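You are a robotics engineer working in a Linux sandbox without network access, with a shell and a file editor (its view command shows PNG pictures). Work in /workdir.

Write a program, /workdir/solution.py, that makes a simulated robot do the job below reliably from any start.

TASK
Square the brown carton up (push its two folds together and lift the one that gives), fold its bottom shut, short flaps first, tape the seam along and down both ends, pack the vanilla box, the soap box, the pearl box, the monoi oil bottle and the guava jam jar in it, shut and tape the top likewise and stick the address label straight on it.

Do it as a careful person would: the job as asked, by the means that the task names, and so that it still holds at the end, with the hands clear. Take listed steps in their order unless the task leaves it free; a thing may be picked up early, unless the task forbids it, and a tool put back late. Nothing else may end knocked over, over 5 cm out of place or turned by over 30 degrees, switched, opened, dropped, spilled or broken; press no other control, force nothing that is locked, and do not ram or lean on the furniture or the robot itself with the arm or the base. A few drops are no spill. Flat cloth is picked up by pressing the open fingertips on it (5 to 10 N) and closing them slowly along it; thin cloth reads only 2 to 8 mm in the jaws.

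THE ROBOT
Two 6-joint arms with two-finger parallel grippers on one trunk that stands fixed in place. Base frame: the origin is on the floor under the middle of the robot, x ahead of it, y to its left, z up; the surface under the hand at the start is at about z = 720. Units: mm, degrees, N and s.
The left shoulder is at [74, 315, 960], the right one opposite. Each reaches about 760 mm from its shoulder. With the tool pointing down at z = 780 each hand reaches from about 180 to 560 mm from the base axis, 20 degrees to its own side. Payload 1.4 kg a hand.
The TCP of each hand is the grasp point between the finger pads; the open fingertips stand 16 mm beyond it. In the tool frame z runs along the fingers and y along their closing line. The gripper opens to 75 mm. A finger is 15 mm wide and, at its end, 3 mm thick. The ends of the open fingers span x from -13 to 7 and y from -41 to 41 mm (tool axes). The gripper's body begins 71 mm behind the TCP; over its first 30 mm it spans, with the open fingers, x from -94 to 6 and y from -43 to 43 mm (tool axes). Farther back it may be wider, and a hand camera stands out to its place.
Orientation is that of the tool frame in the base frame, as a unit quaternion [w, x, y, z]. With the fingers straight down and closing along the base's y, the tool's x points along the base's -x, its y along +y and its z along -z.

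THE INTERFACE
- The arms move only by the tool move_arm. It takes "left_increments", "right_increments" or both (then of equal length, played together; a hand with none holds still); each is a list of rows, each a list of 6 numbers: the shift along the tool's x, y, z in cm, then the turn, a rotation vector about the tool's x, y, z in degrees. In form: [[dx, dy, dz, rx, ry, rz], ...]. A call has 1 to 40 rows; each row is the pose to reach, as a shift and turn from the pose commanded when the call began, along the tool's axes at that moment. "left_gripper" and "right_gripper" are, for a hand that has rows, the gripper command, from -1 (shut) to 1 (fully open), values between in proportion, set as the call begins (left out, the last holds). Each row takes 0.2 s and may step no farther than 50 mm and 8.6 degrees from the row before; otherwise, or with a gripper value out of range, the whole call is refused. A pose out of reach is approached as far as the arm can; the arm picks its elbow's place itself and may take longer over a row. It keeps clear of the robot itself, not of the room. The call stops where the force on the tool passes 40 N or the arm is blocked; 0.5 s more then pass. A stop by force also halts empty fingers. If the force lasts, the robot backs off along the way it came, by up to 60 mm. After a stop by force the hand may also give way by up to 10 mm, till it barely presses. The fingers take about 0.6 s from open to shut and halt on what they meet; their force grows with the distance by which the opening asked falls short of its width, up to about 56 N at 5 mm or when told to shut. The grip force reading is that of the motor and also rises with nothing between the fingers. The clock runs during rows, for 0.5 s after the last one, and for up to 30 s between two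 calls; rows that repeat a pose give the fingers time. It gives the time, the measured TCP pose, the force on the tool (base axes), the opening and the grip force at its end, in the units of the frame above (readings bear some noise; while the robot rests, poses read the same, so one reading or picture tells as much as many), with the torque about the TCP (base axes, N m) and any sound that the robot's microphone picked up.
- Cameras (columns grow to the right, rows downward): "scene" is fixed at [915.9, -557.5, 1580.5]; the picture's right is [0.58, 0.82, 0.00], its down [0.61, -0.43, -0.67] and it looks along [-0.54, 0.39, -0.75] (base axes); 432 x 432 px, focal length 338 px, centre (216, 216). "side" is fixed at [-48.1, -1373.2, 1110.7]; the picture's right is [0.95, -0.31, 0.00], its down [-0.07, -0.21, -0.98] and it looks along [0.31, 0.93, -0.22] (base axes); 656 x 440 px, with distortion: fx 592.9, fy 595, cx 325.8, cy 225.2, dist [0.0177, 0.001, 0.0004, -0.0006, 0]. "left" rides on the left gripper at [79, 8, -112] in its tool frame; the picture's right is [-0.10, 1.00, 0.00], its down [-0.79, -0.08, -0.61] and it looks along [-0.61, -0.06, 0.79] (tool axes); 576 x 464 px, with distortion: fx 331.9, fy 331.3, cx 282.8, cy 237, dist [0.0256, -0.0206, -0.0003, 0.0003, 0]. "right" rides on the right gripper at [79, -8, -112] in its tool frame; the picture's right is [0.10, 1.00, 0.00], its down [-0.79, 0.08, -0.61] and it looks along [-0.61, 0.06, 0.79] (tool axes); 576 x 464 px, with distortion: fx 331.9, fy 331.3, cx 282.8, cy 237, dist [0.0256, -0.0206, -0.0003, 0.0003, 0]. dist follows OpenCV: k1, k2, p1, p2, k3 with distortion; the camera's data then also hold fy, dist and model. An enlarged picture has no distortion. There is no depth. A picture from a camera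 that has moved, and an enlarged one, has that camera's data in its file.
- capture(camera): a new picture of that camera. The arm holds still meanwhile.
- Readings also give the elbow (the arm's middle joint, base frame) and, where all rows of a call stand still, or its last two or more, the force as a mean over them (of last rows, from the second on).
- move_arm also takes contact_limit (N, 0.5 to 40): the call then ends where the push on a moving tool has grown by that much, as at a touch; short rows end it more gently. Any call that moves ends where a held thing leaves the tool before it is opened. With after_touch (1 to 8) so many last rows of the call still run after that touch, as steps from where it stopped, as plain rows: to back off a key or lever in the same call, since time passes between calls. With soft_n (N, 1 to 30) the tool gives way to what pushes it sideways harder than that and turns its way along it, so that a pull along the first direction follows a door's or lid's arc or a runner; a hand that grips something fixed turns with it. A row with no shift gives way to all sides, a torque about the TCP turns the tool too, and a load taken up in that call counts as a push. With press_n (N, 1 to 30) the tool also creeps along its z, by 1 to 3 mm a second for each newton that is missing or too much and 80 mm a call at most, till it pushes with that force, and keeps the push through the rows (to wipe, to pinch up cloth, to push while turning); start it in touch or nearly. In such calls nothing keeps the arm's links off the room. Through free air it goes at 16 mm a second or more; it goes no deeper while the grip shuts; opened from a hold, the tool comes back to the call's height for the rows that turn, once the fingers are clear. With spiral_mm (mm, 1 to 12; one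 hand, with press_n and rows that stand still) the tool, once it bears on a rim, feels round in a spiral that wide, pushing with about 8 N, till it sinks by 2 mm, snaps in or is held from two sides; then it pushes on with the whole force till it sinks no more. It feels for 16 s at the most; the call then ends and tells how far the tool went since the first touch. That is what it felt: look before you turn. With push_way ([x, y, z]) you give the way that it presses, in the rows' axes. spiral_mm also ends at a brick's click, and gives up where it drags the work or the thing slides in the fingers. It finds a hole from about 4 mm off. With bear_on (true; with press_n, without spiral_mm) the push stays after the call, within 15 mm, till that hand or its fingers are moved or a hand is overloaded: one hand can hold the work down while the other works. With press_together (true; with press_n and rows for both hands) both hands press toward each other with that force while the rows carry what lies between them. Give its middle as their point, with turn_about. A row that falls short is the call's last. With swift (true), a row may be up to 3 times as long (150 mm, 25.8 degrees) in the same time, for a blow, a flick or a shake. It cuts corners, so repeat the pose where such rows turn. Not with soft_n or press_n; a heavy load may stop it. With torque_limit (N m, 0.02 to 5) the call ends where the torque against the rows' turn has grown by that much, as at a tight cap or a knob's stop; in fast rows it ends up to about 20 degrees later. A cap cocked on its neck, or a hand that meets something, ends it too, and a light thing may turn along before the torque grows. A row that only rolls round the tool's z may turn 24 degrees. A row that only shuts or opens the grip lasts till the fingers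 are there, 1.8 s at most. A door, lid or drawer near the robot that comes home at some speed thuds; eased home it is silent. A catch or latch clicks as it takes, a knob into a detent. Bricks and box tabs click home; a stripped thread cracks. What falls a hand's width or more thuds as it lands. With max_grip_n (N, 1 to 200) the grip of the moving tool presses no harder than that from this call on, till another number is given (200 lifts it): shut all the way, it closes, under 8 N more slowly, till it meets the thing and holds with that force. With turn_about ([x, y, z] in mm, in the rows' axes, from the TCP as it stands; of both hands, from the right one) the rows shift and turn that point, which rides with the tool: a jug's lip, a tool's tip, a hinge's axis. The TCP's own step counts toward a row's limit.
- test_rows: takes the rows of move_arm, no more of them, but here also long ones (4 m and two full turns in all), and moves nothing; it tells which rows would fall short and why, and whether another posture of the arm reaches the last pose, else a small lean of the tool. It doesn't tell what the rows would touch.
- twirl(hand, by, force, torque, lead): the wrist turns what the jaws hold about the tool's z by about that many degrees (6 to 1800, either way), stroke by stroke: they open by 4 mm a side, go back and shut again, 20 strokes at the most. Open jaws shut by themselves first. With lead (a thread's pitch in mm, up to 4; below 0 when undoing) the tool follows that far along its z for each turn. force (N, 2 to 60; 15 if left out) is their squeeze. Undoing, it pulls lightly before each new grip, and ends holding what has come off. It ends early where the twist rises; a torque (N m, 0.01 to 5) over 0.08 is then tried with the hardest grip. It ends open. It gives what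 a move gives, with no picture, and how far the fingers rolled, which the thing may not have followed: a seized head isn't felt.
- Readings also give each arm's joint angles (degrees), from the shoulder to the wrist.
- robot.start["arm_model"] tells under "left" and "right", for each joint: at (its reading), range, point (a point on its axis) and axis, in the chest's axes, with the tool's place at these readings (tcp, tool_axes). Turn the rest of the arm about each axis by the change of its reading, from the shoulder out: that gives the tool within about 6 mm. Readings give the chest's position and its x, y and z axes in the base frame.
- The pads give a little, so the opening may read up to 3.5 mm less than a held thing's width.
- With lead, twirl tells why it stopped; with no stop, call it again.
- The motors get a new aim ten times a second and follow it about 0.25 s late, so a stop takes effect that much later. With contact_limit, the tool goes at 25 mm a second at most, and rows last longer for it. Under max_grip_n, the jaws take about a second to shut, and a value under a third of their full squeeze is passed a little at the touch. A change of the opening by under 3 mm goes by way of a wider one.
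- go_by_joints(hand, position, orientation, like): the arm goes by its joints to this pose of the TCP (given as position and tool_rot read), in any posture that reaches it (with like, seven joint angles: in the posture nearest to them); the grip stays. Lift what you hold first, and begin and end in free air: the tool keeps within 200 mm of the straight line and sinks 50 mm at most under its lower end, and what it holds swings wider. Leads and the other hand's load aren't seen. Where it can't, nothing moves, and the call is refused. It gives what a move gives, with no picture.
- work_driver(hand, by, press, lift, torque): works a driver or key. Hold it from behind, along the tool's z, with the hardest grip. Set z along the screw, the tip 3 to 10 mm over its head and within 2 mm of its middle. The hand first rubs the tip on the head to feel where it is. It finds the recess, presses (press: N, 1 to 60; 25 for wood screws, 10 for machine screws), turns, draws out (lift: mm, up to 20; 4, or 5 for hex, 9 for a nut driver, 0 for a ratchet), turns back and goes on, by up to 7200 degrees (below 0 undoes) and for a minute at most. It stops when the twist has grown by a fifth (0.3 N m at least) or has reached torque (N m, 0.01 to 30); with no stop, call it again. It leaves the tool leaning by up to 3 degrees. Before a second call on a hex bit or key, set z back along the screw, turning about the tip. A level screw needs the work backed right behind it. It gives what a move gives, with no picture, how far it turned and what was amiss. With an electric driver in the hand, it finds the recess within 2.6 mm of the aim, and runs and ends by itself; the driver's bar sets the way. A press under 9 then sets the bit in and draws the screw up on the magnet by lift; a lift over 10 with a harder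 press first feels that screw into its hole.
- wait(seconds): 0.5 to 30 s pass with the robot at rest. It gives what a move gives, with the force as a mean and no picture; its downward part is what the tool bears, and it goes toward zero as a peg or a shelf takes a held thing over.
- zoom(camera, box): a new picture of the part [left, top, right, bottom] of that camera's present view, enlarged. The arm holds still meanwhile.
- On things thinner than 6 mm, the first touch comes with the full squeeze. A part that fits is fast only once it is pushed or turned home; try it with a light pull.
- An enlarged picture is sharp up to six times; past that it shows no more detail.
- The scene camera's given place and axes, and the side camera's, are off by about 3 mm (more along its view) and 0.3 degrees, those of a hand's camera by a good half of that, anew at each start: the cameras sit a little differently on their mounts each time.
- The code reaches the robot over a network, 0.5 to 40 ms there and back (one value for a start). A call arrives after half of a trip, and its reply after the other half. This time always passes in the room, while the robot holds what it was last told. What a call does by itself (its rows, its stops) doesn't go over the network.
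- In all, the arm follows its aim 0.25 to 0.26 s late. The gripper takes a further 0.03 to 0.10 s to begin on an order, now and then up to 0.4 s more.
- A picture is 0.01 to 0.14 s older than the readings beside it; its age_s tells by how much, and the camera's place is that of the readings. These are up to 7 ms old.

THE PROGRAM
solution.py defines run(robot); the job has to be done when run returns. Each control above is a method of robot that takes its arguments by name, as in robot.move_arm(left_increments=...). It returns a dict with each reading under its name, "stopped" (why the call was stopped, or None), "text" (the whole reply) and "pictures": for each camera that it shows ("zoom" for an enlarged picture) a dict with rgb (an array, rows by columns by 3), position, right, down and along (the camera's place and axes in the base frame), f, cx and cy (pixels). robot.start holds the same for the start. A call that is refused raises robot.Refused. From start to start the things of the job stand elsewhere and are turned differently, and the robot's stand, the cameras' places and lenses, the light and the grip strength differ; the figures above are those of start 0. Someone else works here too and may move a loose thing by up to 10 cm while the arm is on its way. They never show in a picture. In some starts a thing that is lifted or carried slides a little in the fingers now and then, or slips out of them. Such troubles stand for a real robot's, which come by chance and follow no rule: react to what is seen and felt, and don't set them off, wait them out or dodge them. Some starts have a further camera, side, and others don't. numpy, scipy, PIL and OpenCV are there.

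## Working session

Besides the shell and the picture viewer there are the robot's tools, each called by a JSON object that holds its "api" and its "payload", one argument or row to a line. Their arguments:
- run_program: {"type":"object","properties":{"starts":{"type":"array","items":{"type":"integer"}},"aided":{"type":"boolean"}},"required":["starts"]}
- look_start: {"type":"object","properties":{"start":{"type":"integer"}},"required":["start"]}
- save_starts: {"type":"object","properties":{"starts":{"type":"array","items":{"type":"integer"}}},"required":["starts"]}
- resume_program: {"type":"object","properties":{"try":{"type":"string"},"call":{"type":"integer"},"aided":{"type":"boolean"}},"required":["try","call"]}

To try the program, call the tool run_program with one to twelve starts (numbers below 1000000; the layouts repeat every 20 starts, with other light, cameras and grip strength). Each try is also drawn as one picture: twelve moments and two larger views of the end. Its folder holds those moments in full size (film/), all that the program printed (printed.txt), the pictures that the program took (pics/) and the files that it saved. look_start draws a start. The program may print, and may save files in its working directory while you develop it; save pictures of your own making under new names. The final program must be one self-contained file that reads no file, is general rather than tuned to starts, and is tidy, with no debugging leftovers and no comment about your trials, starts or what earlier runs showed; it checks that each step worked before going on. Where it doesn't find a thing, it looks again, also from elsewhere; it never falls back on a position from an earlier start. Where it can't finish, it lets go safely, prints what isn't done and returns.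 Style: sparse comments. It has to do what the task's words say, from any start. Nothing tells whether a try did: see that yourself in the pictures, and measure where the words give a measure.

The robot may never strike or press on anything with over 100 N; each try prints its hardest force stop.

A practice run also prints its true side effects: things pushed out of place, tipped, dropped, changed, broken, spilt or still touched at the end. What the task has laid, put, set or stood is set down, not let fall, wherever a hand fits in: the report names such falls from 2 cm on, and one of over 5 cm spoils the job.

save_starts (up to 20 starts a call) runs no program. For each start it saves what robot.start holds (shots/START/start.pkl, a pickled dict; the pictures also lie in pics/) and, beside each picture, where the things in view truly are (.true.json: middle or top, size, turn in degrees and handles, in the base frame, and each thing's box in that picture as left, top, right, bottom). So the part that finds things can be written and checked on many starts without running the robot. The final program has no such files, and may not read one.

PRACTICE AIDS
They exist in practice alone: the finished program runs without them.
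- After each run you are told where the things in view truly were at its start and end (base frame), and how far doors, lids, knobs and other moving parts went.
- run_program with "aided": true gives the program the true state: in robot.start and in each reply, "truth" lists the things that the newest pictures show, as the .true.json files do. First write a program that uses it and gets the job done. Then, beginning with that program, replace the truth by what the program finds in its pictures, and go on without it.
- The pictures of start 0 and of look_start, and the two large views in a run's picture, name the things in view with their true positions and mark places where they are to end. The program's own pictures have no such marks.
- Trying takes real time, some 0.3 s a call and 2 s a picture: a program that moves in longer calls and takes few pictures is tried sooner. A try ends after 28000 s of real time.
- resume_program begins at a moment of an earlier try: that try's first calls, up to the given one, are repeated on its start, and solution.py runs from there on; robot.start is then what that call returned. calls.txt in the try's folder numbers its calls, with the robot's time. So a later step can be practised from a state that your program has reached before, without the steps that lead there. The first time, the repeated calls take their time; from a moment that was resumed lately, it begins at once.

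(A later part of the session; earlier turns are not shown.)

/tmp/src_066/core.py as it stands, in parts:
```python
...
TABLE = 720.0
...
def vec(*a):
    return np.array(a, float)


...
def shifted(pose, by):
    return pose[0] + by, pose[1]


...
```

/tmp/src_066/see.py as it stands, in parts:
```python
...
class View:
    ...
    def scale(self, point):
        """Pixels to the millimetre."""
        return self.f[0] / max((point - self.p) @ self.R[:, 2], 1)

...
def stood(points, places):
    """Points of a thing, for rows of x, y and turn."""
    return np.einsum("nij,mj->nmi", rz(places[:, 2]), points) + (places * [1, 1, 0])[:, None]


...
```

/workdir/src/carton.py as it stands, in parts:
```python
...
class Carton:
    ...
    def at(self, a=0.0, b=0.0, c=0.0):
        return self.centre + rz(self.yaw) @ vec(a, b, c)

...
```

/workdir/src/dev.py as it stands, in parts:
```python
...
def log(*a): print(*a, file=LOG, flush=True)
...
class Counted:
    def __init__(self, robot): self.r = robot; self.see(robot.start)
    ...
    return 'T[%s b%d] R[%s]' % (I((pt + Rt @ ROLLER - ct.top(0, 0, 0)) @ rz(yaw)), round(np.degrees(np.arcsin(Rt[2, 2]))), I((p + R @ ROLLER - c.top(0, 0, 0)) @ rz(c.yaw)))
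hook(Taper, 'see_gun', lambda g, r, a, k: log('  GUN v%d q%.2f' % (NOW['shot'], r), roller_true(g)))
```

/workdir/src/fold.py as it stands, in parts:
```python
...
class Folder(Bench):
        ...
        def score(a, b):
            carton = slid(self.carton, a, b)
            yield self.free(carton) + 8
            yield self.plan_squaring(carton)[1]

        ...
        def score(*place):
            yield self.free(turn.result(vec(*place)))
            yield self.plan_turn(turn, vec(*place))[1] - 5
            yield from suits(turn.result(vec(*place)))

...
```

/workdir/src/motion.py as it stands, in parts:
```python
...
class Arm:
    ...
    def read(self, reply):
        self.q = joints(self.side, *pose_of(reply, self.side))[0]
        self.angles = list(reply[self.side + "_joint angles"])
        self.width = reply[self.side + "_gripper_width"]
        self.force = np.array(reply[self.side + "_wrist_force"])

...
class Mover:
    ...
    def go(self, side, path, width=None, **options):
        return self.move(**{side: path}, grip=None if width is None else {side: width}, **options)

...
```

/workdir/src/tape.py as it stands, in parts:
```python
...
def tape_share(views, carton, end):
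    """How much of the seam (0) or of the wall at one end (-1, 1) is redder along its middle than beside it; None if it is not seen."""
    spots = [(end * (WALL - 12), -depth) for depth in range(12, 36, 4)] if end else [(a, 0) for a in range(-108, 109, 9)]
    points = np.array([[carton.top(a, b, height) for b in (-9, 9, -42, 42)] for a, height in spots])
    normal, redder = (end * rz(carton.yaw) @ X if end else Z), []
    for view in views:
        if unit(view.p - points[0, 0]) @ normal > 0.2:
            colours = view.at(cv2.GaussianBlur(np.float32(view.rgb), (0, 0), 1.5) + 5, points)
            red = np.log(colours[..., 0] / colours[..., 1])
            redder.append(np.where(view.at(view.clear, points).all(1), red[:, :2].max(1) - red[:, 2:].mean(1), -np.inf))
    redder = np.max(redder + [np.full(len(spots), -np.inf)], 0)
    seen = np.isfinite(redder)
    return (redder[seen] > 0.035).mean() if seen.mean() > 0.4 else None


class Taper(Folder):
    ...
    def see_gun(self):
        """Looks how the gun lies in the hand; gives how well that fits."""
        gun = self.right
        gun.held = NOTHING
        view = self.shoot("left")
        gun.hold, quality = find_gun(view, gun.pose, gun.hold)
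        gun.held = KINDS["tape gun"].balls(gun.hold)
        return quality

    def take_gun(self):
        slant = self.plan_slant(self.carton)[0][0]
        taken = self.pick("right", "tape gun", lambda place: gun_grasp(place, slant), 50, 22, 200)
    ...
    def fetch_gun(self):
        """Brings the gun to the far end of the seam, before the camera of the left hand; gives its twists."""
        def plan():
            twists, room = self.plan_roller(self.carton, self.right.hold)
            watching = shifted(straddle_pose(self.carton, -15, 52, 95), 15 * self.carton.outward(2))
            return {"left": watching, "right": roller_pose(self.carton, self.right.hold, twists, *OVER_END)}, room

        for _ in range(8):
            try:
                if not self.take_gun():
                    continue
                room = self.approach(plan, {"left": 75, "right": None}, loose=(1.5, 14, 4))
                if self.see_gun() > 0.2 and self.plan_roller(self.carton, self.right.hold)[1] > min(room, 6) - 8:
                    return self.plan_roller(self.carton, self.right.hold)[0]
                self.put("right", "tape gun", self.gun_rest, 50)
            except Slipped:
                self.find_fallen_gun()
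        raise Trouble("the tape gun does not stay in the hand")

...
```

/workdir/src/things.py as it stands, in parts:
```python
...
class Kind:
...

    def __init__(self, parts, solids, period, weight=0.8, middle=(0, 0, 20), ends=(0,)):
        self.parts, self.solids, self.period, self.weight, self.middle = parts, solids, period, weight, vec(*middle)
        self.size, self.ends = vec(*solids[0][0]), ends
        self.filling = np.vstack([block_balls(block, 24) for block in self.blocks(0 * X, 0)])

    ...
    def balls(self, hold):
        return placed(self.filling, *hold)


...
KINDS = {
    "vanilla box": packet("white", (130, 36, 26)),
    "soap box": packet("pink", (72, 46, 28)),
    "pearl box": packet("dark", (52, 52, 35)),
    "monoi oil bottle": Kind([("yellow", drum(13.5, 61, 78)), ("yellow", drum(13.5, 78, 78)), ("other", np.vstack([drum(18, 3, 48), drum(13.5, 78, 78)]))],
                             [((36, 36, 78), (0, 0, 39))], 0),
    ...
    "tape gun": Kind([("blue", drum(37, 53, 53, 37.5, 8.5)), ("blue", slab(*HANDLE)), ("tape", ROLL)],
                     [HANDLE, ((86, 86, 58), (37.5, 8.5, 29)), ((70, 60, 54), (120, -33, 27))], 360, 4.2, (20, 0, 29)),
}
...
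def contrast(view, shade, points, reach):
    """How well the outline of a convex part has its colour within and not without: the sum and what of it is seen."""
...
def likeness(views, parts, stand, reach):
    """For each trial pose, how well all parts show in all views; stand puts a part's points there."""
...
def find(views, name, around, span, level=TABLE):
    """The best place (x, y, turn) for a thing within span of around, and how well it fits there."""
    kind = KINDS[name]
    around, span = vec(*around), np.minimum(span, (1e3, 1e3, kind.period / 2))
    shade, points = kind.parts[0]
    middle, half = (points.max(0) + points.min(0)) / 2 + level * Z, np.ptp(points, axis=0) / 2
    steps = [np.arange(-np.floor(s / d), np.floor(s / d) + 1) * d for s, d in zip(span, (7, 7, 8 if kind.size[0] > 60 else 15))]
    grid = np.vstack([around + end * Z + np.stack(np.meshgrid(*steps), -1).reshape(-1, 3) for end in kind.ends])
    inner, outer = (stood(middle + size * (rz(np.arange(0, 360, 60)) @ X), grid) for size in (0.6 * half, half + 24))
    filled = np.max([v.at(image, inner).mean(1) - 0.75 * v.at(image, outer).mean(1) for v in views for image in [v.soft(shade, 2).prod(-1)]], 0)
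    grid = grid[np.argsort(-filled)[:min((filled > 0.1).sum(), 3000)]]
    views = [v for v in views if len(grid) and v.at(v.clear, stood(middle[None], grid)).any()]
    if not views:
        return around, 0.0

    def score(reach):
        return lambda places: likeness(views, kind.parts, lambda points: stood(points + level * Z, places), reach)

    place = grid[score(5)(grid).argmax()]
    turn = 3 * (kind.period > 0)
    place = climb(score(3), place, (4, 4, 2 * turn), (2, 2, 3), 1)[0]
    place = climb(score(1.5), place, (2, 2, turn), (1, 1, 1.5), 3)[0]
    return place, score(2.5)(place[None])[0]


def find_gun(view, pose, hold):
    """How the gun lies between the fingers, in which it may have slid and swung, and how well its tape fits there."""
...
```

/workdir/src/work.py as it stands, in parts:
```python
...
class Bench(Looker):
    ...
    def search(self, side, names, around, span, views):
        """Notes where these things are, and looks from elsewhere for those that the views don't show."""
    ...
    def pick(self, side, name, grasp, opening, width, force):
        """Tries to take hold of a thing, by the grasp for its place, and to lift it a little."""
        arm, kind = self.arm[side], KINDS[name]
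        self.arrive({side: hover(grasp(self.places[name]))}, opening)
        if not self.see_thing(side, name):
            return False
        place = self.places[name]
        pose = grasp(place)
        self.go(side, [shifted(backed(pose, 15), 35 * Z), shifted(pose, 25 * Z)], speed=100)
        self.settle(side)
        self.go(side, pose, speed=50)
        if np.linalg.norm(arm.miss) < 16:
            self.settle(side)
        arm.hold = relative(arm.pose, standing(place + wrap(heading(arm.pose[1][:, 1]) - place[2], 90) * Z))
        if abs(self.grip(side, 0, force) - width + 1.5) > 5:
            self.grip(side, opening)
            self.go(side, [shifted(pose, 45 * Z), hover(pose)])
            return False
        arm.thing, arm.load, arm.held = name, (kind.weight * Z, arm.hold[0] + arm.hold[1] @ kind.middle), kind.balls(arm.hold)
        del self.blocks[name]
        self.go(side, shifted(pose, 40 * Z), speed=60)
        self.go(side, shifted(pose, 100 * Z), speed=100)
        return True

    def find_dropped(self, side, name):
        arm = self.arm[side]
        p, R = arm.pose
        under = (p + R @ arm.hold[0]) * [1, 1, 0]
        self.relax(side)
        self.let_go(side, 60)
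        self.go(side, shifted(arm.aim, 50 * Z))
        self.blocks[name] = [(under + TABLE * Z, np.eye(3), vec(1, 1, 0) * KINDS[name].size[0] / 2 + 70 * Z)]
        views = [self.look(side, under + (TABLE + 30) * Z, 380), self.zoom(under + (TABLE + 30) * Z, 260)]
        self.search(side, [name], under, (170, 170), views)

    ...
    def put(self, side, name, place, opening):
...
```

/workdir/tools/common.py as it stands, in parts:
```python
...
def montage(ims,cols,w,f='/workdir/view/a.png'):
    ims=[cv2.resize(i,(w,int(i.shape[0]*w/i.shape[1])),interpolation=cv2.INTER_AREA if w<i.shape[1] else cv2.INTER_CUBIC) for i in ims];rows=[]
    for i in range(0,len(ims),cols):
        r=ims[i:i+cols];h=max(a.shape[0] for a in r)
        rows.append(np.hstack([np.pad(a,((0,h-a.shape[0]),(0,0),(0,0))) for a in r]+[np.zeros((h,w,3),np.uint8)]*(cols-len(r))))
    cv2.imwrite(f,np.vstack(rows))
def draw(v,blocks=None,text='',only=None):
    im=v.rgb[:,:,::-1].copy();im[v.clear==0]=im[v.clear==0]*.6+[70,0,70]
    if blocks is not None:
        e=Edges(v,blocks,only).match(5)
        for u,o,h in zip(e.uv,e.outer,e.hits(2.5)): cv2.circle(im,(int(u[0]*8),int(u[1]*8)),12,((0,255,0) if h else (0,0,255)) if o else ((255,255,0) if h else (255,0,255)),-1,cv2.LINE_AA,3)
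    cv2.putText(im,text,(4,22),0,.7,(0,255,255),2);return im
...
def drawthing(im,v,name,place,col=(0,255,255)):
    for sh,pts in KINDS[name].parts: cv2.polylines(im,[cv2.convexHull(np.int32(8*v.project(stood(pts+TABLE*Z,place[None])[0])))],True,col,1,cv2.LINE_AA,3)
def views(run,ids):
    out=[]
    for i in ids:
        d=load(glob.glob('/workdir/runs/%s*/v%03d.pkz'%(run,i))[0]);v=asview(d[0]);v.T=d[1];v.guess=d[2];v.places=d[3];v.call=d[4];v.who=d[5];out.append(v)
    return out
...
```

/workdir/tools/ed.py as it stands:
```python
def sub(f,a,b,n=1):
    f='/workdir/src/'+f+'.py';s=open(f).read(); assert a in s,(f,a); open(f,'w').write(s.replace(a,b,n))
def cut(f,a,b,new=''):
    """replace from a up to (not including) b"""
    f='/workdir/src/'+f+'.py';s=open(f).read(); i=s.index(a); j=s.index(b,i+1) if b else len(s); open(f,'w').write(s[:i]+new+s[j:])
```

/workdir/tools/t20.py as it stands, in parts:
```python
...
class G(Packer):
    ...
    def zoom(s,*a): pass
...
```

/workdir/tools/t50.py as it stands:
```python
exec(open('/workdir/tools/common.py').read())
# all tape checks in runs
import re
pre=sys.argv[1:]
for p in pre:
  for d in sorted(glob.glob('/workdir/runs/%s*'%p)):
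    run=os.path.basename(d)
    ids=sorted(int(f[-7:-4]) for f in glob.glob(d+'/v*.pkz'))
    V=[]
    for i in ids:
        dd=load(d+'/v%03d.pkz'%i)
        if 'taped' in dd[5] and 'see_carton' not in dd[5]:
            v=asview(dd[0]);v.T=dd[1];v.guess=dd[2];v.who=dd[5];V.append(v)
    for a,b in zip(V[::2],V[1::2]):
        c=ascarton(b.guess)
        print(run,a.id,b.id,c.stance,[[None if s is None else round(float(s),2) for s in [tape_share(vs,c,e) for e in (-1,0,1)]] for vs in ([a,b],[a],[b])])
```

View /workdir/view/a.png

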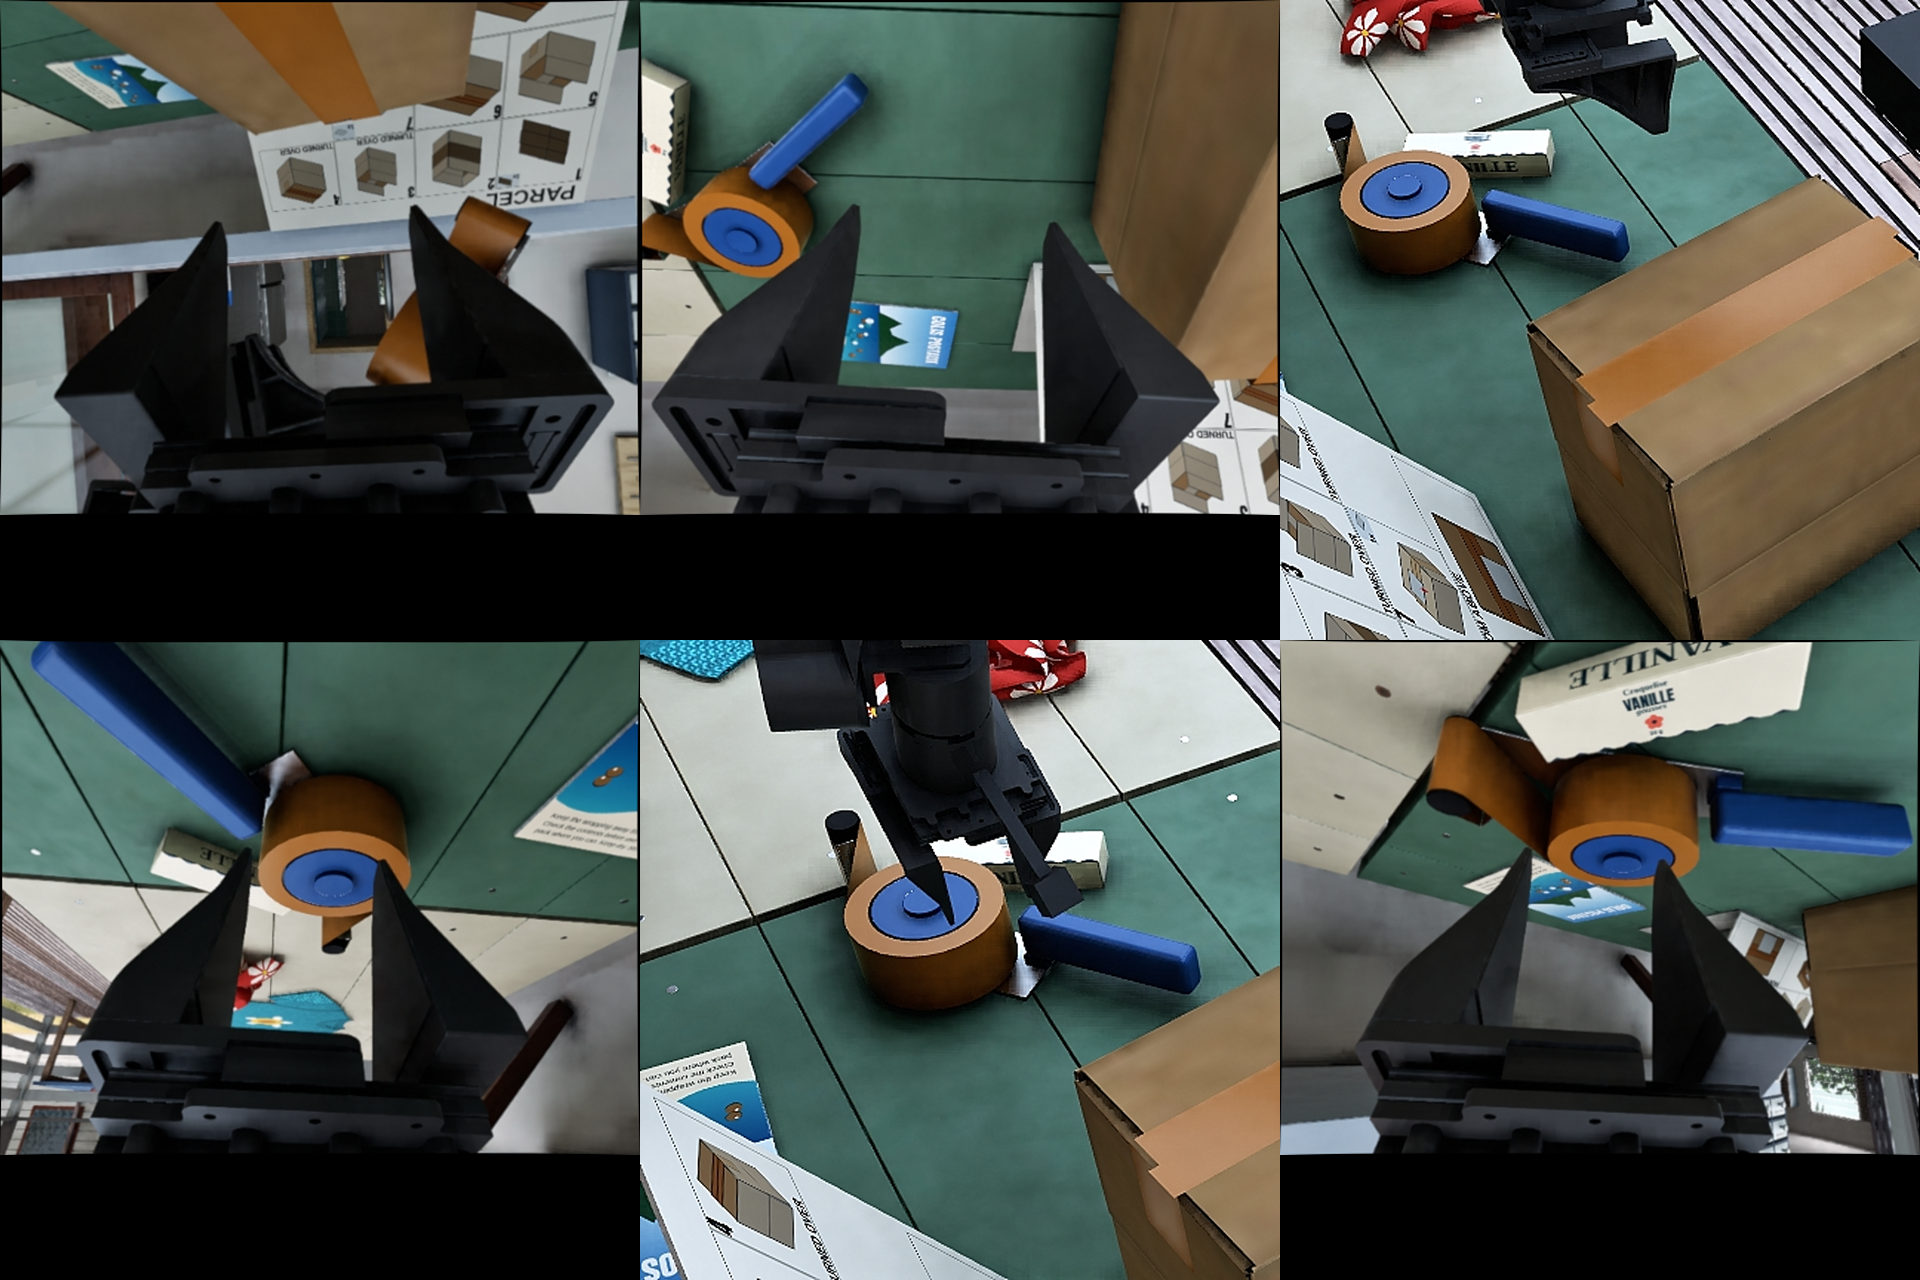

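```bash
cd /workdir && cat > tools/t53.py <<'EOF'
exec(open('/workdir/tools/common.py').read())
ims=[]
V={v.id:v for v in views('078_start80',(58,59,60,61,62,63))}
true=vec(521,-515,-51); kind=KINDS['tape gun']
for ids,wrong in (((58,59),(540,-503.9,-88.9)),((60,),(551.4,-504,-108.3)),((60,61),(523.9,-571.3,36.9)),((62,),(528.8,-573.6,43.8))):
    vs=[V[i] for i in ids]
    for pl in (true,vec(*wrong)):
        print(ids,pl,[round(float(likeness(vs,kind.parts,lambda p:stood(p+TABLE*Z,pl[None]),r)[0]),2) for r in (5,2.5)],
          [[tuple(np.round([x[0] for x in contrast(v,sh,stood(p+TABLE*Z,pl[None]),np.clip(round(5*v.scale(vec(*pl[:2],750)))/2,1.5,14))],2).tolist()) for sh,p in kind.parts] for v in vs])
    print(find(vs,'tape gun',true,(21,21,16)))
for v in V.values():
    im=draw(v); drawthing(im,v,'tape gun',true); ims.append(im)
montage(ims,3,500)
EOF
python3 tools/t53.py | cut -c1-400; sed -n '250,256p' runs/078_start80/log.txt | cut -c1-170; grep -n "def colour" -A32 src/see.py
```

```text
(58, 59) [ 521. -515.  -51.] [0.49, 0.33] [[(0.59, 0.78), (0.09, 1.0), (0.21, 0.7)], [(0.66, 1.0), (0.44, 1.0), (0.02, 1.0)]]
(58, 59) [ 540.  -503.9  -88.9] [0.37, 0.34] [[(0.69, 0.82), (0.0, 0.76), (0.33, 0.72)], [(0.89, 1.0), (0.0, 1.0), (0.03, 1.0)]]
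(array([ 519.1, -518. ,  -50.6]), np.float64(0.4977621025007429))
(60,) [ 521. -515.  -51.] [0.41, 0.33] [[(0.48, 0.68), (0.32, 0.81), (0.13, 0.77)]]
(60,) [ 551.4 -504.  -108.3] [0.38, 0.35] [[(0.66, 0.71), (0.0, 0.48), (0.2, 0.71)]]
(array([ 518.6, -517.6,  -52.1]), np.float64(0.4365900987150919))
(60, 61) [ 521. -515.  -51.] [0.41, 0.33] [[(0.48, 0.68), (0.32, 0.81), (0.13, 0.77)], [(0.36, 0.55), (0.29, 0.75), (-0.01, 0.68)]]
(60, 61) [ 523.9 -571.3   36.9] [0.42, 0.37] [[(0.63, 0.69), (-0.02, 0.36), (0.16, 0.74)], [(0.5, 0.55), (0.01, 0.07), (0.01, 0.65)]]
(array([ 519.1, -517.7,  -52.1]), np.float64(0.4312336603839965))
(62,) [ 521. -515.  -51.] [0.63, 0.49] [[(0.61, 0.72), (0.31, 0.96), (0.58, 0.88)]]
(62,) [ 528.8 -573.6   43.8] [0.52, 0.5] [[(0.67, 0.72), (0.0, 0.43), (0.62, 0.89)]]
(array([ 519.1, -519. ,  -48.4]), np.float64(0.5681820334663016))
m255 t482 arrive/travel l e0,-2,2 F0,-1,1  
  ! 486.4 ['heard: thud', 'stopped in row 15 (right hand): the held thing left the tool; the commanded pose is now the measured one']
m257 t490 home/travel l e1,0,-2 F2,1,2  vani=469,-604,733,152,0
m259 t493 find_fallen_gun/find_dropped r e1,3,-3 F0,1,-1  
m260 t495 arrive/travel r e-1,-1,0 F0,1,-1  
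  find tape gun [ 540.  -503.9  -88.9] 0.34 v[58, 59]
  choose take_gun/plan_slant ['22'] 10
74:    def colour(self, name):
75-        return colour(cv2.GaussianBlur(self.rgb, (0, 0), 0.8), name)
76-
77-    def soft(self, name, blur):
78-        """A blurred map of a colour, and beside it the mask."""
79-        if (name, blur) not in self.maps:
80-            self.maps[name, blur] = np.dstack([cv2.GaussianBlur(self.colour(name), (0, 0), blur), np.float32(self.clear)])
81-        return self.maps[name, blur]
82-
83-    def at(self, image, points):
84-        uv = np.rint(self.project(points)).astype(int)
85-        return image[np.clip(uv[..., 1], 0, len(image) - 1), np.clip(uv[..., 0], 0, image.shape[1] - 1)]
86-
87-
88:def colour(rgb, name):
89-    if name == "other":
90-        return 1 - colour(rgb, "table")
91-    h, s, v = np.moveaxis(cv2.cvtColor(np.float32(rgb) / 255, cv2.COLOR_RGB2HSV), -1, 0)
92-    hue, saturation, value = COLOURS[name]
93-    h = np.where(h + 360 < hue[1] + 10, h + 360, h) if 360 < hue[1] < 500 else h
94-    return band(h, *hue, 8) * band(s, *saturation, 0.08) * band(v, *value, 0.06)
95-
96-
97-def climb(score, centre, span, step, rounds=4):
98-    """The best place on a grid, then on finer grids about it. score takes rows of parameters."""
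99-    centre, step = np.array(centre, float), np.array(step, float)
100-    counts = np.ceil(np.divide(span, step))
101-    for _ in range(rounds):
102-        grid = centre + np.array(list(itertools.product(*(np.arange(-n, n + 1) for n in counts)))) * step
103-        values = np.concatenate([score(grid[k:k + 2000]) for k in range(0, len(grid), 2000)])
104-        centre = grid[values > values.max() - 0.002].mean(0) if counts.max() <= 2 else grid[values.argmax()]
105-        counts, step = np.minimum(counts, 2), step / 2
106-    return centre, values.max()
107-
108-
109-def stood(points, places):
110-    """Points of a thing, for rows of x, y and turn."""
111-    return np.einsum("nij,mj->nmi", rz(places[:, 2]), points) + (places * [1, 1, 0])[:, None]
112-
113-
114-def cast(blocks, origin, rays):
115-    """Distance along each ray to the first block, and the normal there."""
116-    centre, R, half = (np.array(part) for part in zip(*blocks))
117-    o = np.einsum("bi,bij->bj", origin - centre, R)
118-    d = np.einsum("ni,bij->nbj", rays, R) + 1e-9
119-    near, far = (-np.sign(d) * half - o) / d, (np.sign(d) * half - o) / d
120-    t = np.where((near.max(-1) < far.min(-1)) & (near.max(-1) > 0), near.max(-1), 1e5)
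```

View /workdir/view/a.png

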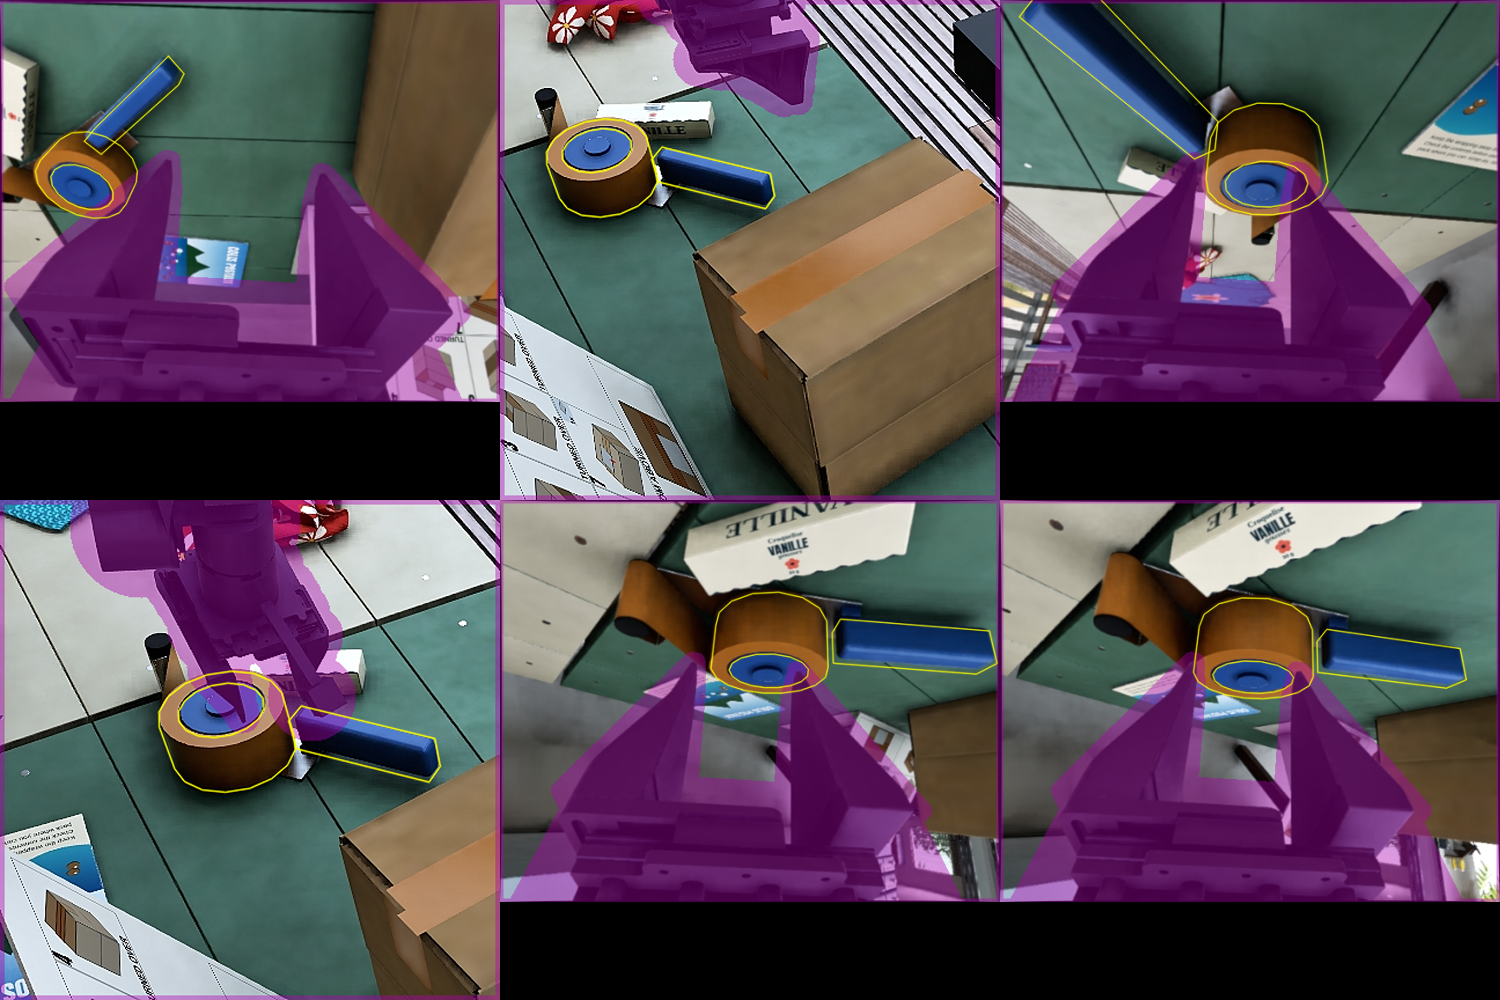

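```bash
cd /workdir && ls runs/078_start94 | grep -v pkz; cat runs/078_start94/printed.txt | tail -5; sed -n '585,592p' runs/078_start94/calls.txt | cut -c1-200; grep -rl "hardest" runs/078_start94 | head; cat src/pack.py
```

```text
calls.txt
film
film.png
log.txt
pics
printed.txt
solution.py
585 1058.2 s zoom
586 1060.7 s move_arm
587 1060.7 s capture
588 1060.8 s zoom
589 1066.4 s move_arm
590 1066.5 s capture
591 1068.2 s move_arm
592 1069.6 s move_arm


# Packing and labelling

FLOOR = TABLE + 6
# For each thing: its place in the carton and how far it leans as it goes in, then the height, width and force of the grip
SLOTS = {
    "vanilla box": ((48, -45, -11), 21, 36, 20),
    "soap box": ((78, 40, 12), 21, 46, 20),
    "pearl box": ((78, -30, -9), 23, 52, 20),
    "monoi oil bottle": ((-2, -45, -8), 60, 36, 30),
    "guava jam jar": ((15, -2, 0), 57, 38, 30),
    "toppled monoi oil bottle": ((6, -45, -11), 20, 36, 30),
    "toppled guava jam jar": ((22, -3, -10), 24, 46, 30),
}
# The pitches, and the shifts along the thing, with which it may be gripped
GRIPS = {
    "vanilla box": ((30, 38, 46), (0, 12)),
    "soap box": ((40, 34, 46), (-6, -14)),
    "pearl box": ((40, 34, 46), (-6, -14)),
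    "monoi oil bottle": ((4, 9, 0), (0,)),
    "guava jam jar": ((7, 11, 4), (0,)),
    "toppled monoi oil bottle": ((10, 8), (0,)),
    "toppled guava jam jar": ((15, 13, 18), (0,)),
}


def good_grasp(name, place, pitch, along, skew=0):
    return vec(*place[:2], TABLE + SLOTS[name][1]) + along * rz(place[2]) @ X, down(place[2] + skew, pitch)


def opening(name, skew=0):
    return 75 if skew else min(SLOTS[name][2] + 24, 75)


def slot_path(carton, name, pitch, along, turn, tilt):
    """From above the flaps down to the thing's place; it enters near the middle and tilted, for the sake of reach."""
    (a, b, lean), height, width, _ = SLOTS[name]
    a, b = a + along, b - height * np.sin(np.radians(lean))
    height += FLOOR - TABLE + width / 2 * np.sin(np.radians(abs(lean)))

    def pose(a, b, up, tilt):
        return carton.floor(a, b, height + up), rz(carton.yaw) @ rx(lean * (up < 100)) @ down(turn, pitch + tilt)

    return [pose(a + 1.2 * tilt, 0, 215, tilt), pose(a + tilt, 0.2 * b, 145, 0.7 * tilt), pose(a + 0.5 * tilt, 0.8 * b, 78, 0.3 * tilt),
            pose(a, b, 20, 0), pose(a, b, 0, 0)]


def gapes(view, carton):
    """Whether the carton is open at the top, where a shut one is evenly bright; None if that is hidden."""
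    points = np.array([carton.floor(a, b, HEIGHT + FLAP) for a in range(-105, 106, 15) for b in (-70, -55, -40, 40, 55, 70)])
    light = view.at(cv2.GaussianBlur(np.float32(view.rgb), (0, 0), 2), points).sum(1)[view.at(view.clear, points) > 0]
    return np.percentile(light, 10) < 0.7 * np.percentile(light, 90) if len(light) > 45 else None


def label_grasp(place, turn, roll, inward=12, up=1.0):
    return tip(vec(*place[:2], TABLE + 75 + up) + rz(place[2]) @ X * (inward - 57), down(place[2] + turn, 60) @ rz(roll))


# The label hangs from the fingers: its far end touches first, then it is bowed down. Along, height and pitch.
LAYING = ((-25, 110, 62), (-25, 80, 62), (-25, 66, 62), (-32, 55, 62), (-42, 42, 62), (-50, 26, 60), (-54, 16, 56))
LEAVING = ((-62, 15, 56), (-70, 16, 56), (-80, 18, 56), (-105, 22, 56))
LABEL_B = 37


def label_pose(carton, turn, roll, a, height, pitch):
    return tip(carton.top(a, LABEL_B, height), down(carton.yaw + turn, pitch) @ rz(roll), TIP * X)


def dab_pose(carton, way, lean, turn, height, a=28, b=LABEL_B):
    return touching(carton.top(a, b, height), leaning(carton.yaw + way, lean) @ down(carton.yaw + turn), Z)


class Packer(Taper):
    def plan_pick(self, side, name, *grip):
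        """The heading from which the thing is best gripped so, and the room that leaves."""
        def score(yaw):
            pose = good_grasp(name, vec(*place[:2], yaw), *grip)
            return self.room({side: [pose, hover(pose), shifted(pose, 70 * Z)]}, opening(name, *grip[2:]), ("table", name), True)

        place, period = self.places[name], KINDS[name].period
        return self.choose(score, place[2] + np.arange(0, 360, period) if period else heading(place - base(side)) + vec(0, 25, -25, 50, -50, 75, -75))

    def plan_slot(self, carton, side, name, pitch, along):
        panels = carton.blocks()[:8]

        def score(turn, tilt):
            return self.room({side: slot_path(carton, name, pitch, along, turn, tilt)}, SLOTS[name][2] + 8, alone=True, also=panels) + 8

        return self.choose(score, (0,), (0, 12, 24), cost=lambda turn, tilt: 0.1 * tilt)

    def slot_room(self, carton, side, *names):
        for name in names:
            yield self.choose(lambda *grip: self.plan_slot(carton, side, name, *grip)[1], *GRIPS[name])[1]

    def plan_pack(self, side, name):
        def score(*grip):
            yield self.plan_pick(side, name, *grip)[1]
            yield self.plan_slot(self.carton, side, name, *grip)[1]

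        return self.choose(score, *GRIPS[name])

    def take_good(self, side, name, grip):
        self.places[name][2] = self.plan_pick(side, name, *grip)[0][0]
        return self.pick(side, name, lambda place: good_grasp(name, place, *grip), opening(name, *grip[2:]), *SLOTS[name][2:])

    def restage(self, side, name):
        """Moves a thing to where it can be gripped as its place in the carton needs; closing jaws turn what lies askew."""
        def score(x, y, turn):
            self.places[name] = place = vec(x, y, heading(vec(x, y, 0) - base(side)) + turn)
            pose = good_grasp(name, place, *grip[:2])
            yield self.distance(placed(KINDS[name].filling, *standing(place)), (name,)) - 10
            yield self.room({side: [pose, shifted(pose, 100 * Z)]}, 70, ("table", name), True)
            yield self.plan_pack(side, name)[1]

        start, (length, width, _) = self.places[name], KINDS[name].size
        alongs, skews = (length * vec(0, -0.2, 0.2, -0.33, -0.42), (0, -15, 15, -30, 30)) if length > 1.5 * width else ((0,), (0,))
        grip = self.choose(lambda *grip: self.plan_pick(side, name, *grip)[1], (10, 20, 30, 40, 47, 52), alongs, skews,
                           cost=lambda pitch, along, skew: 0.1 * (pitch + abs(along) + 2 * abs(skew)))[0]
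        next(score(*self.choose(score, self.edge + vec(45, 80, 120, 160, 200, 250), SIGN[side] * vec(330, 280, 380, 430, 230, 480, 530, 180), (0, 30, -30))[0]))
        place, self.places[name] = self.places[name], start
        if self.take_good(side, name, grip):
            self.put(side, name, place, opening(name))
            return True

    def stow(self, side, name, grip):
        def plan():
            option = self.plan_slot(self.carton, side, name, *grip)[0]
            return {side: slot_path(self.carton, name, *grip, *option)[0]}, option

        option = self.approach(plan, None)
        planned = slot_path(self.carton, name, *grip, *option)
        self.go(side, planned[0])
        self.settle(side)
        self.go(side, planned[1], speed=80)
        self.set_in(side, name, planned)

    def set_in(self, side, name, planned):
        for along in (0, -8, 8, 0):
            path = [shifted(pose, along * self.carton.outward(1)) for pose in planned]
            self.go(side, path[2:4], speed=80)
            if self.lower(side, path[4]):
                break
            self.arm[side].bias = np.zeros(6)
        self.leave(side, name, path)

    def leave(self, side, name, path):
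        self.let_go(side, SLOTS[name][2] + 8)
        self.go(side, path[3::-1], speed=100)

    def reseat(self, side, name, grip):
        """A thing that has fallen into the carton is felt for at its place, taken up and set down."""
        arm, (_, _, width, force) = self.arm[side], SLOTS[name]
        path = slot_path(self.carton, name, *grip, *self.plan_slot(self.carton, side, name, *grip)[0])
        borne = arm.load, arm.held
        self.let_go(side, width + 16)
        self.go(side, [pose for pose in path[:4] if pose[0][2] < arm.pose[0][2]] + path[4:], speed=50)
        if abs(self.grip(side, 0, force) - width + 1.5) > 5:
            return self.leave(side, name, path)
        arm.load, arm.held = borne
        self.go(side, path[3], speed=60)
        self.set_in(side, name, path)

    def pack(self, side, name):
        staged, inside, grip = 0, False, None
        for _ in range(14):
            try:
                if inside:
                    return self.reseat(side, name, grip)
                name = next(form for form in forms(name) if form in self.places)
                grip, room = self.plan_pack(side, name)
                if room < min(next(self.slot_room(self.carton, side, name)) - 2, 3) - 4 * staged:
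                    staged += bool(self.restage(side, name))
                elif self.take_good(side, name, grip):
                    return self.stow(side, name, grip)
            except Slipped:
                inside = self.carton.covers(self.arm[side].pose[0])
                if not inside:
                    self.find_dropped(side, name)
        raise Trouble("the %s is not packed" % name)

    def turn_over(self):
        for _ in range(4):
            before = self.carton
            self.turn_carton(OVER, lambda carton: self.slot_room(carton, "right", "vanilla box"),
                             self.edge_range(400, 110), (-40, 0, -80, 40), (0, 10, -10))
            self.carton.flaps[1] = 90
            self.home()
            self.see_carton(loose=(1.5, 8, 1), others=[self.carton.moved(before.place)])
            turned = gapes(self.zoom(self.carton.top(0, 0, 0), 220), self.carton)
            if turned or (turned is None and gapes(self.look("right", self.carton.top(0, 0, FLAP), 300, 0, 22), self.carton)):
                return
            self.note_carton(before.moved(self.carton.place))
        raise Trouble("the carton does not turn over")

    def pack_all(self):
        """The right hand puts the vanilla box at the far end; the carton is then turned about for the left hand."""
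        for side, some, yaw in (("right", GOODS[:1], 0), ("left", GOODS[1:], -180)):
            s = SIGN[side]
            self.note_carton(self.carton.facing(yaw))
            self.bring(lambda carton: self.slot_room(carton, side, *some[::-1]),
                       self.edge_range(400, 100), s * vec(100, 60, 140, 20, -20, 180), -s * vec(30, 20, 40, 10, 50), lift=0)
            for name in some:
                self.pack(side, name)

    def to_short(self):
        self.bring(self.short_room, self.edge_range(400, 95), (0, 30, -30, 60, -60), (-90, -80, -100), lift=0)

    def plan_dab(self, carton, turn, roll):
        lefts = [label_pose(carton, turn, roll, *at) for at in (LAYING[-1], LEAVING[-1])]
        ranges = (90, 120, 60), (36,), (60, 30, 90)
        return self.choose(lambda *option: self.room({"left": lefts, "right": [dab_pose(carton, *option, h) for h in (0, 0)]}, {"left": 10, "right": 0}) - 10,
                           *ranges, enough=10)

    def plan_label(self, carton):
        def score(turn, roll):
            grasp = label_grasp(self.places["label"], turn, roll)
            yield self.room({"left": [grasp, hover(grasp), shifted(grasp, 120 * Z)]}, 34, ("label", "table", "carton"), True, [carton.bulk()])
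            yield self.room({"left": [label_pose(carton, turn, roll, *at) for at in LAYING[::3] + LEAVING[-1:]]}, 10, alone=True)
            yield self.plan_dab(carton, turn, roll)[1]

        return self.choose(score, (0, -12, 12), (90, -90), enough=10, cost=lambda turn, roll: 0.3 * abs(turn) + (roll < 0))

    def to_label(self):
        self.note_carton(self.carton.facing(0))
        if self.plan_label(self.carton)[1] < 5:
            self.turn_carton(SLIDE, lambda carton: [self.plan_label(carton.moved(flaps=self.carton.flaps))[1] + 3],
                             self.edge_range(430, 110), (40, 0, 80, -40, 120), (-15, -5, -25, 5))
            self.carton.flaps[:] = 90
            self.see_carton(loose=(1, 1, 1))

    def take_label(self):
        for _ in range(4):
            turn, roll = self.plan_label(self.carton)[0]
            self.arrive({"left": hover(label_grasp(self.places["label"], turn, roll))}, 34)
            if self.see_thing("left", "label"):
                break
        place = self.places["label"]
        self.go("left", label_grasp(place, turn, roll, -15, 4), speed=80)
        self.settle("left")
        self.go("left", label_grasp(place, turn, roll), speed=40)
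        if np.linalg.norm(self.left.force) < 12:
            self.settle("left")
        self.grip("left", 0, 30)
        self.go("left", [label_grasp(place, turn, roll, *at) for at in ((9, 16), (2, 41), (-18, 120))], speed=35)
        self.left.held = beads((0, 0, 10), vec(80, 0, -67) @ down(0, 60) @ rz(roll), 30)
        return turn, roll

    def lay_label(self, turn, roll):
        """Lays the label on a long flap; the right hand holds it there while the left draws out of the glue."""
        self.approach(lambda: ({"left": label_pose(self.carton, turn, roll, *LAYING[0])}, None), None, loose=(1, 1, 1))
        carton = self.carton
        self.go("left", label_pose(carton, turn, roll, *LAYING[1]))
        self.settle("left")
        self.go("left", [label_pose(carton, turn, roll, *at) for at in LAYING[2:]], speed=30, hold=1)
        self.left.held = NOTHING
        dab = self.plan_dab(carton, turn, roll)[0]
        self.travel("right", dab_pose(carton, *dab, 45, b=-20), 0)
        self.go("right", [dab_pose(carton, *dab, 35), dab_pose(carton, *dab, 12)], speed=80)
        self.settle("right")
        self.right.push = -8 * Z, TIP
        self.go("right", dab_pose(carton, *dab, 0), speed=30, hold=2)
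        self.grip("left", 10)
        self.go("left", [label_pose(carton, turn, roll, *at) for at in LEAVING], speed=20)
        self.go("left", shifted(self.left.aim, rz(carton.yaw) @ vec(-10, 60, 50)))
        self.home("left")
        self.relax()
        self.go("right", dab_pose(carton, *dab, 70))
        self.home("right")

    def press_label(self, place):
        def pose(option, height, along):
            return dab_pose(self.carton, *option, height, a + along, b)

        a, b, _ = (place - self.carton.place) * [1, 1, 0] @ rz(self.carton.yaw)
        option = self.choose(lambda *option: self.room({"right": [pose(option, height, along) for height in (0, 45) for along in (-48, 48)]}, alone=True),
                             (90, 60, 30), (36,), (60, 30, 90))[0]
        self.travel("right", pose(option, 45, 48), 0)
        for along in np.linspace(48, -48, 6):
            self.go("right", pose(option, 12, along), speed=80)
            self.right.push = -6 * Z, TIP
            self.go("right", pose(option, 0, along), speed=30, hold=2)
            self.relax()
            self.go("right", pose(option, 15, along))
        self.go("right", pose(option, 70, -48))
        self.home()

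    def label(self):
        for _ in range(4):
            self.lay_label(*self.take_label())
            middle = self.carton.top(0, LABEL_B, 0)
            views = [self.zoom(middle, 170), self.look("left", middle, 300, 0, -10)]
            self.home()
            place, quality = find(views, "label", (*middle[:2], self.carton.yaw), (60, 60, 180), middle[2] - 75)
            if quality > FOUND:
                self.press_label(place)
                if abs(wrap(place[2] - self.carton.yaw, 90)) > 10:
                    raise Trouble("the label is askew")
                return
        raise Trouble("the label is not on the carton")

    def give_up(self):
        """Takes the hands off the work, puts back what they hold and clears them away."""
        self.relax()
        for side, arm in self.arm.items():
            self.go(side, shifted(arm.pose, 50 * Z), None if arm.load else max(arm.width, 30), speed=60)
        for side, arm in self.arm.items():
            if arm.load:
                self.put(side, arm.thing, self.gun_rest if arm.thing == "tape gun" else self.places[arm.thing], 75)
        self.home()
```

```bash
cd /workdir && cat > /tmp/e.py <<'EOF'
exec(open('tools/ed.py').read())
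sub('tape','''            colours = view.at(cv2.GaussianBlur(np.float32(view.rgb), (0, 0), 1.5) + 5, points)
            red = np.log(colours[..., 0] / colours[..., 1])
''','''            colours = view.at(cv2.GaussianBlur(np.float32(view.rgb), (0, 0), 1.5), points)
            # Glare adds white, which leaves this difference as it is
            red = np.log(np.maximum(colours[..., 0] - colours[..., 1], 0) + 8)
''')
sub('tape','(redder[seen] > 0.035).mean()','(redder[seen] > 0.08).mean()')
sub('tape','''        gun.hold, quality = find_gun(view, gun.pose, gun.hold)
        gun.held = KINDS["tape gun"].balls(gun.hold)
        return quality
''','''        hold, quality = find_gun(view, gun.pose, gun.hold)
        if quality > 0.2:
            gun.hold = hold
        gun.held = KINDS["tape gun"].balls(gun.hold)
        return quality > 0.2
''')
sub('tape','"""Looks how the gun lies in the hand; gives how well that fits."""','"""Looks how the gun lies in the hand, and tells whether that is about as it should."""')
sub('tape','if self.see_gun() > 0.2 and','if self.see_gun() and')
sub('work','''        self.go(side, shifted(pose, 100 * Z), speed=100)
        return True
''','''        self.go(side, shifted(pose, 100 * Z), speed=100)
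        twisted = arm.width > arm.gripped + 3
        if twisted:
            self.put(side, name, place, opening)
        return not twisted
''')
sub('work','self.search(side, [name], under, (170, 170), views)','self.search(side, [name], under, (250, 250), views)')
sub('work','self.zoom(under + (TABLE + 30) * Z, 260)','self.zoom(under + (TABLE + 30) * Z, 320)')
sub('things','''    def __init__(self, parts, solids, period, weight=0.8, middle=(0, 0, 20), ends=(0,)):
        self.parts, self.solids, self.period, self.weight, self.middle = parts, solids, period, weight, vec(*middle)
        self.size, self.ends = vec(*solids[0][0]), ends
''','''    def __init__(self, parts, solids, period, weight=0.8, middle=(0, 0, 20), ends=(0,), must_show=()):
        self.parts, self.solids, self.period, self.weight, self.middle = parts, solids, period, weight, vec(*middle)
        self.size, self.ends, self.must_show = vec(*solids[0][0]), ends, [parts[k] for k in must_show]
''')
sub('things','360, 4.2, (20, 0, 29)),','360, 4.2, (20, 0, 29), must_show=[1]),')
sub('things','''    def score(reach):
        return lambda places: likeness(views, kind.parts, lambda points: stood(points + level * Z, places), reach)

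    place = grid[score(5)(grid).argmax()]
''','''    def score(reach, parts=kind.parts):
        return lambda places: likeness(views, parts, lambda points: stood(points + level * Z, places), reach)

    def lacking(places):
        return sum(2 * np.maximum(0.15 - score(5, [part])(places), 0) for part in kind.must_show)

    place = grid[(score(5)(grid) - lacking(grid)).argmax()]
''')
sub('things','return place, score(2.5)(place[None])[0]','return place, (score(2.5)(place[None]) - lacking(place[None]))[0]')
EOF
python3 /tmp/e.py && sed -i "s/log('  GUN v%d q%.2f' % (NOW\['shot'\], r), roller_true(g))/log('  GUN v%d %s' % (NOW['shot'], r), roller_true(g))/" src/dev.py && cat > tools/t54.py <<'EOF'
exec(open('/workdir/tools/common.py').read())
V={v.id:v for v in views('078_start80',(58,59,60,61,62,63))}
for ids,g,s in (((58,59),(450,-340,0),250),((60,),(540,-504,-89),21),((60,61),(540,-504,-89),150),((62,),(524,-571,37),21),((62,),(524,-571,37),150)):
    t=time.time();print(ids,find([V[i] for i in ids],'tape gun',g,(s,s,180 if s>30 else 16)),time.time()-t)
EOF
python3 tools/t54.py; cat tools/t44.py | head -30; python3 tools/t44.py "tape gun" | tail -12; python3 tools/t50.py 078 | awk '{print $1,$2,$5,$6,$7}' | grep -v "1.0, 1.0, \(1.0\|None\)"
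```

```text
(58, 59) (array([ 519.1, -518. ,  -50.6]), np.float64(0.4977621025007429)) 2.90036940574646
(60,) (array([ 551.4, -504. , -108.2]), np.float64(0.04821088857720596)) 0.2752370834350586
(60, 61) (array([ 514.8, -524.3,  -40.8]), np.float64(0.3269139340534285)) 1.5538687705993652
(62,) (array([ 528.1, -572.8,   42. ]), np.float64(0.2094296982409692)) 0.3039979934692383
(62,) (array([ 519.1, -519. ,  -48.4]), np.float64(0.5681820334663016)) 1.0469648838043213
"""find() on every logged search: t44.py [names]"""
exec(open('tools/common.py').read())
import re as _re
CASES=[]
for d in sorted(glob.glob('runs/064_*')+glob.glob('runs/068_*')+glob.glob('runs/076_*')):
    seen=set()
    for l in open(d+'/log.txt'):
        m=_re.match(r'  find (.*?) \[(.*?)\] ([\d.-]+) v(\[.*\])',l)
        if m and (m[1],m[4]) not in seen and '62' not in d[-2:]: seen.add((m[1],m[4]));CASES.append((d[5:],m[1],eval(m[4]),float(m[3])))
def case(run,name,ids):
    V=views(run,ids);T=V[-1].T;t=T.get({'label':'address label','tape gun':'blue tape gun'}.get(name,name))
    if t is None or t['centre'][2]>800 or (t.get('tilt',0)>20 and name!='label'): return None
    return V,trueplace(T,name)
def test(names,wide=True):
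    rng=np.random.default_rng(0)
    for name in names:
        out=[];t0=time.time()
        for run,n,ids,q0 in CASES:
            if n!=name: continue
            c=case(run,n,ids)
            if c is None: continue
            V,t=c;per=KINDS[name].period
            p,q=find(V,name,t+np.r_[rng.uniform(-60,60,2),rng.uniform(-90,90)],(150,150,180))
            out.append((np.hypot(*(p-t)[:2]),abs(wrap(p[2]-t[2],per)) if per else 0,q,run[-2:]+':'+str(ids[0])))
        a=np.array([o[:3] for o in out])
        print(name,len(a),'err med %.1f p90 %.1f'%tuple(np.percentile(a[:,0],(50,90))),'q p10 %.2f med %.2f'%tuple(np.percentile(a[:,2],(10,50))),'%.2fs'%((time.time()-t0)/len(a)),' '.join('%s e%d/%d q%.2f'%(o[3],*o[:3]) for o in out if o[0]>7 or o[1]>5 or o[2]<0.36))
if __name__=='__main__': test(sys.argv[1:] or list(KINDS)[:7])
tape gun 50 err med 4.1 p90 8.2 q p10 0.48 med 0.55 1.59s 27:53 e78/167 q0.39 29:50 e7/1 q0.49 31:47 e8/0 q0.58 31:122 e12/1 q0.53 31:136 e7/1 q0.57 31:143 e8/1 q0.58 31:144 e9/1 q0.60 31:158 e7/1 q0.57 44:50 e7/1 q0.51 47:54 e7/1 q0.54 71:46 e11/1 q0.55
```

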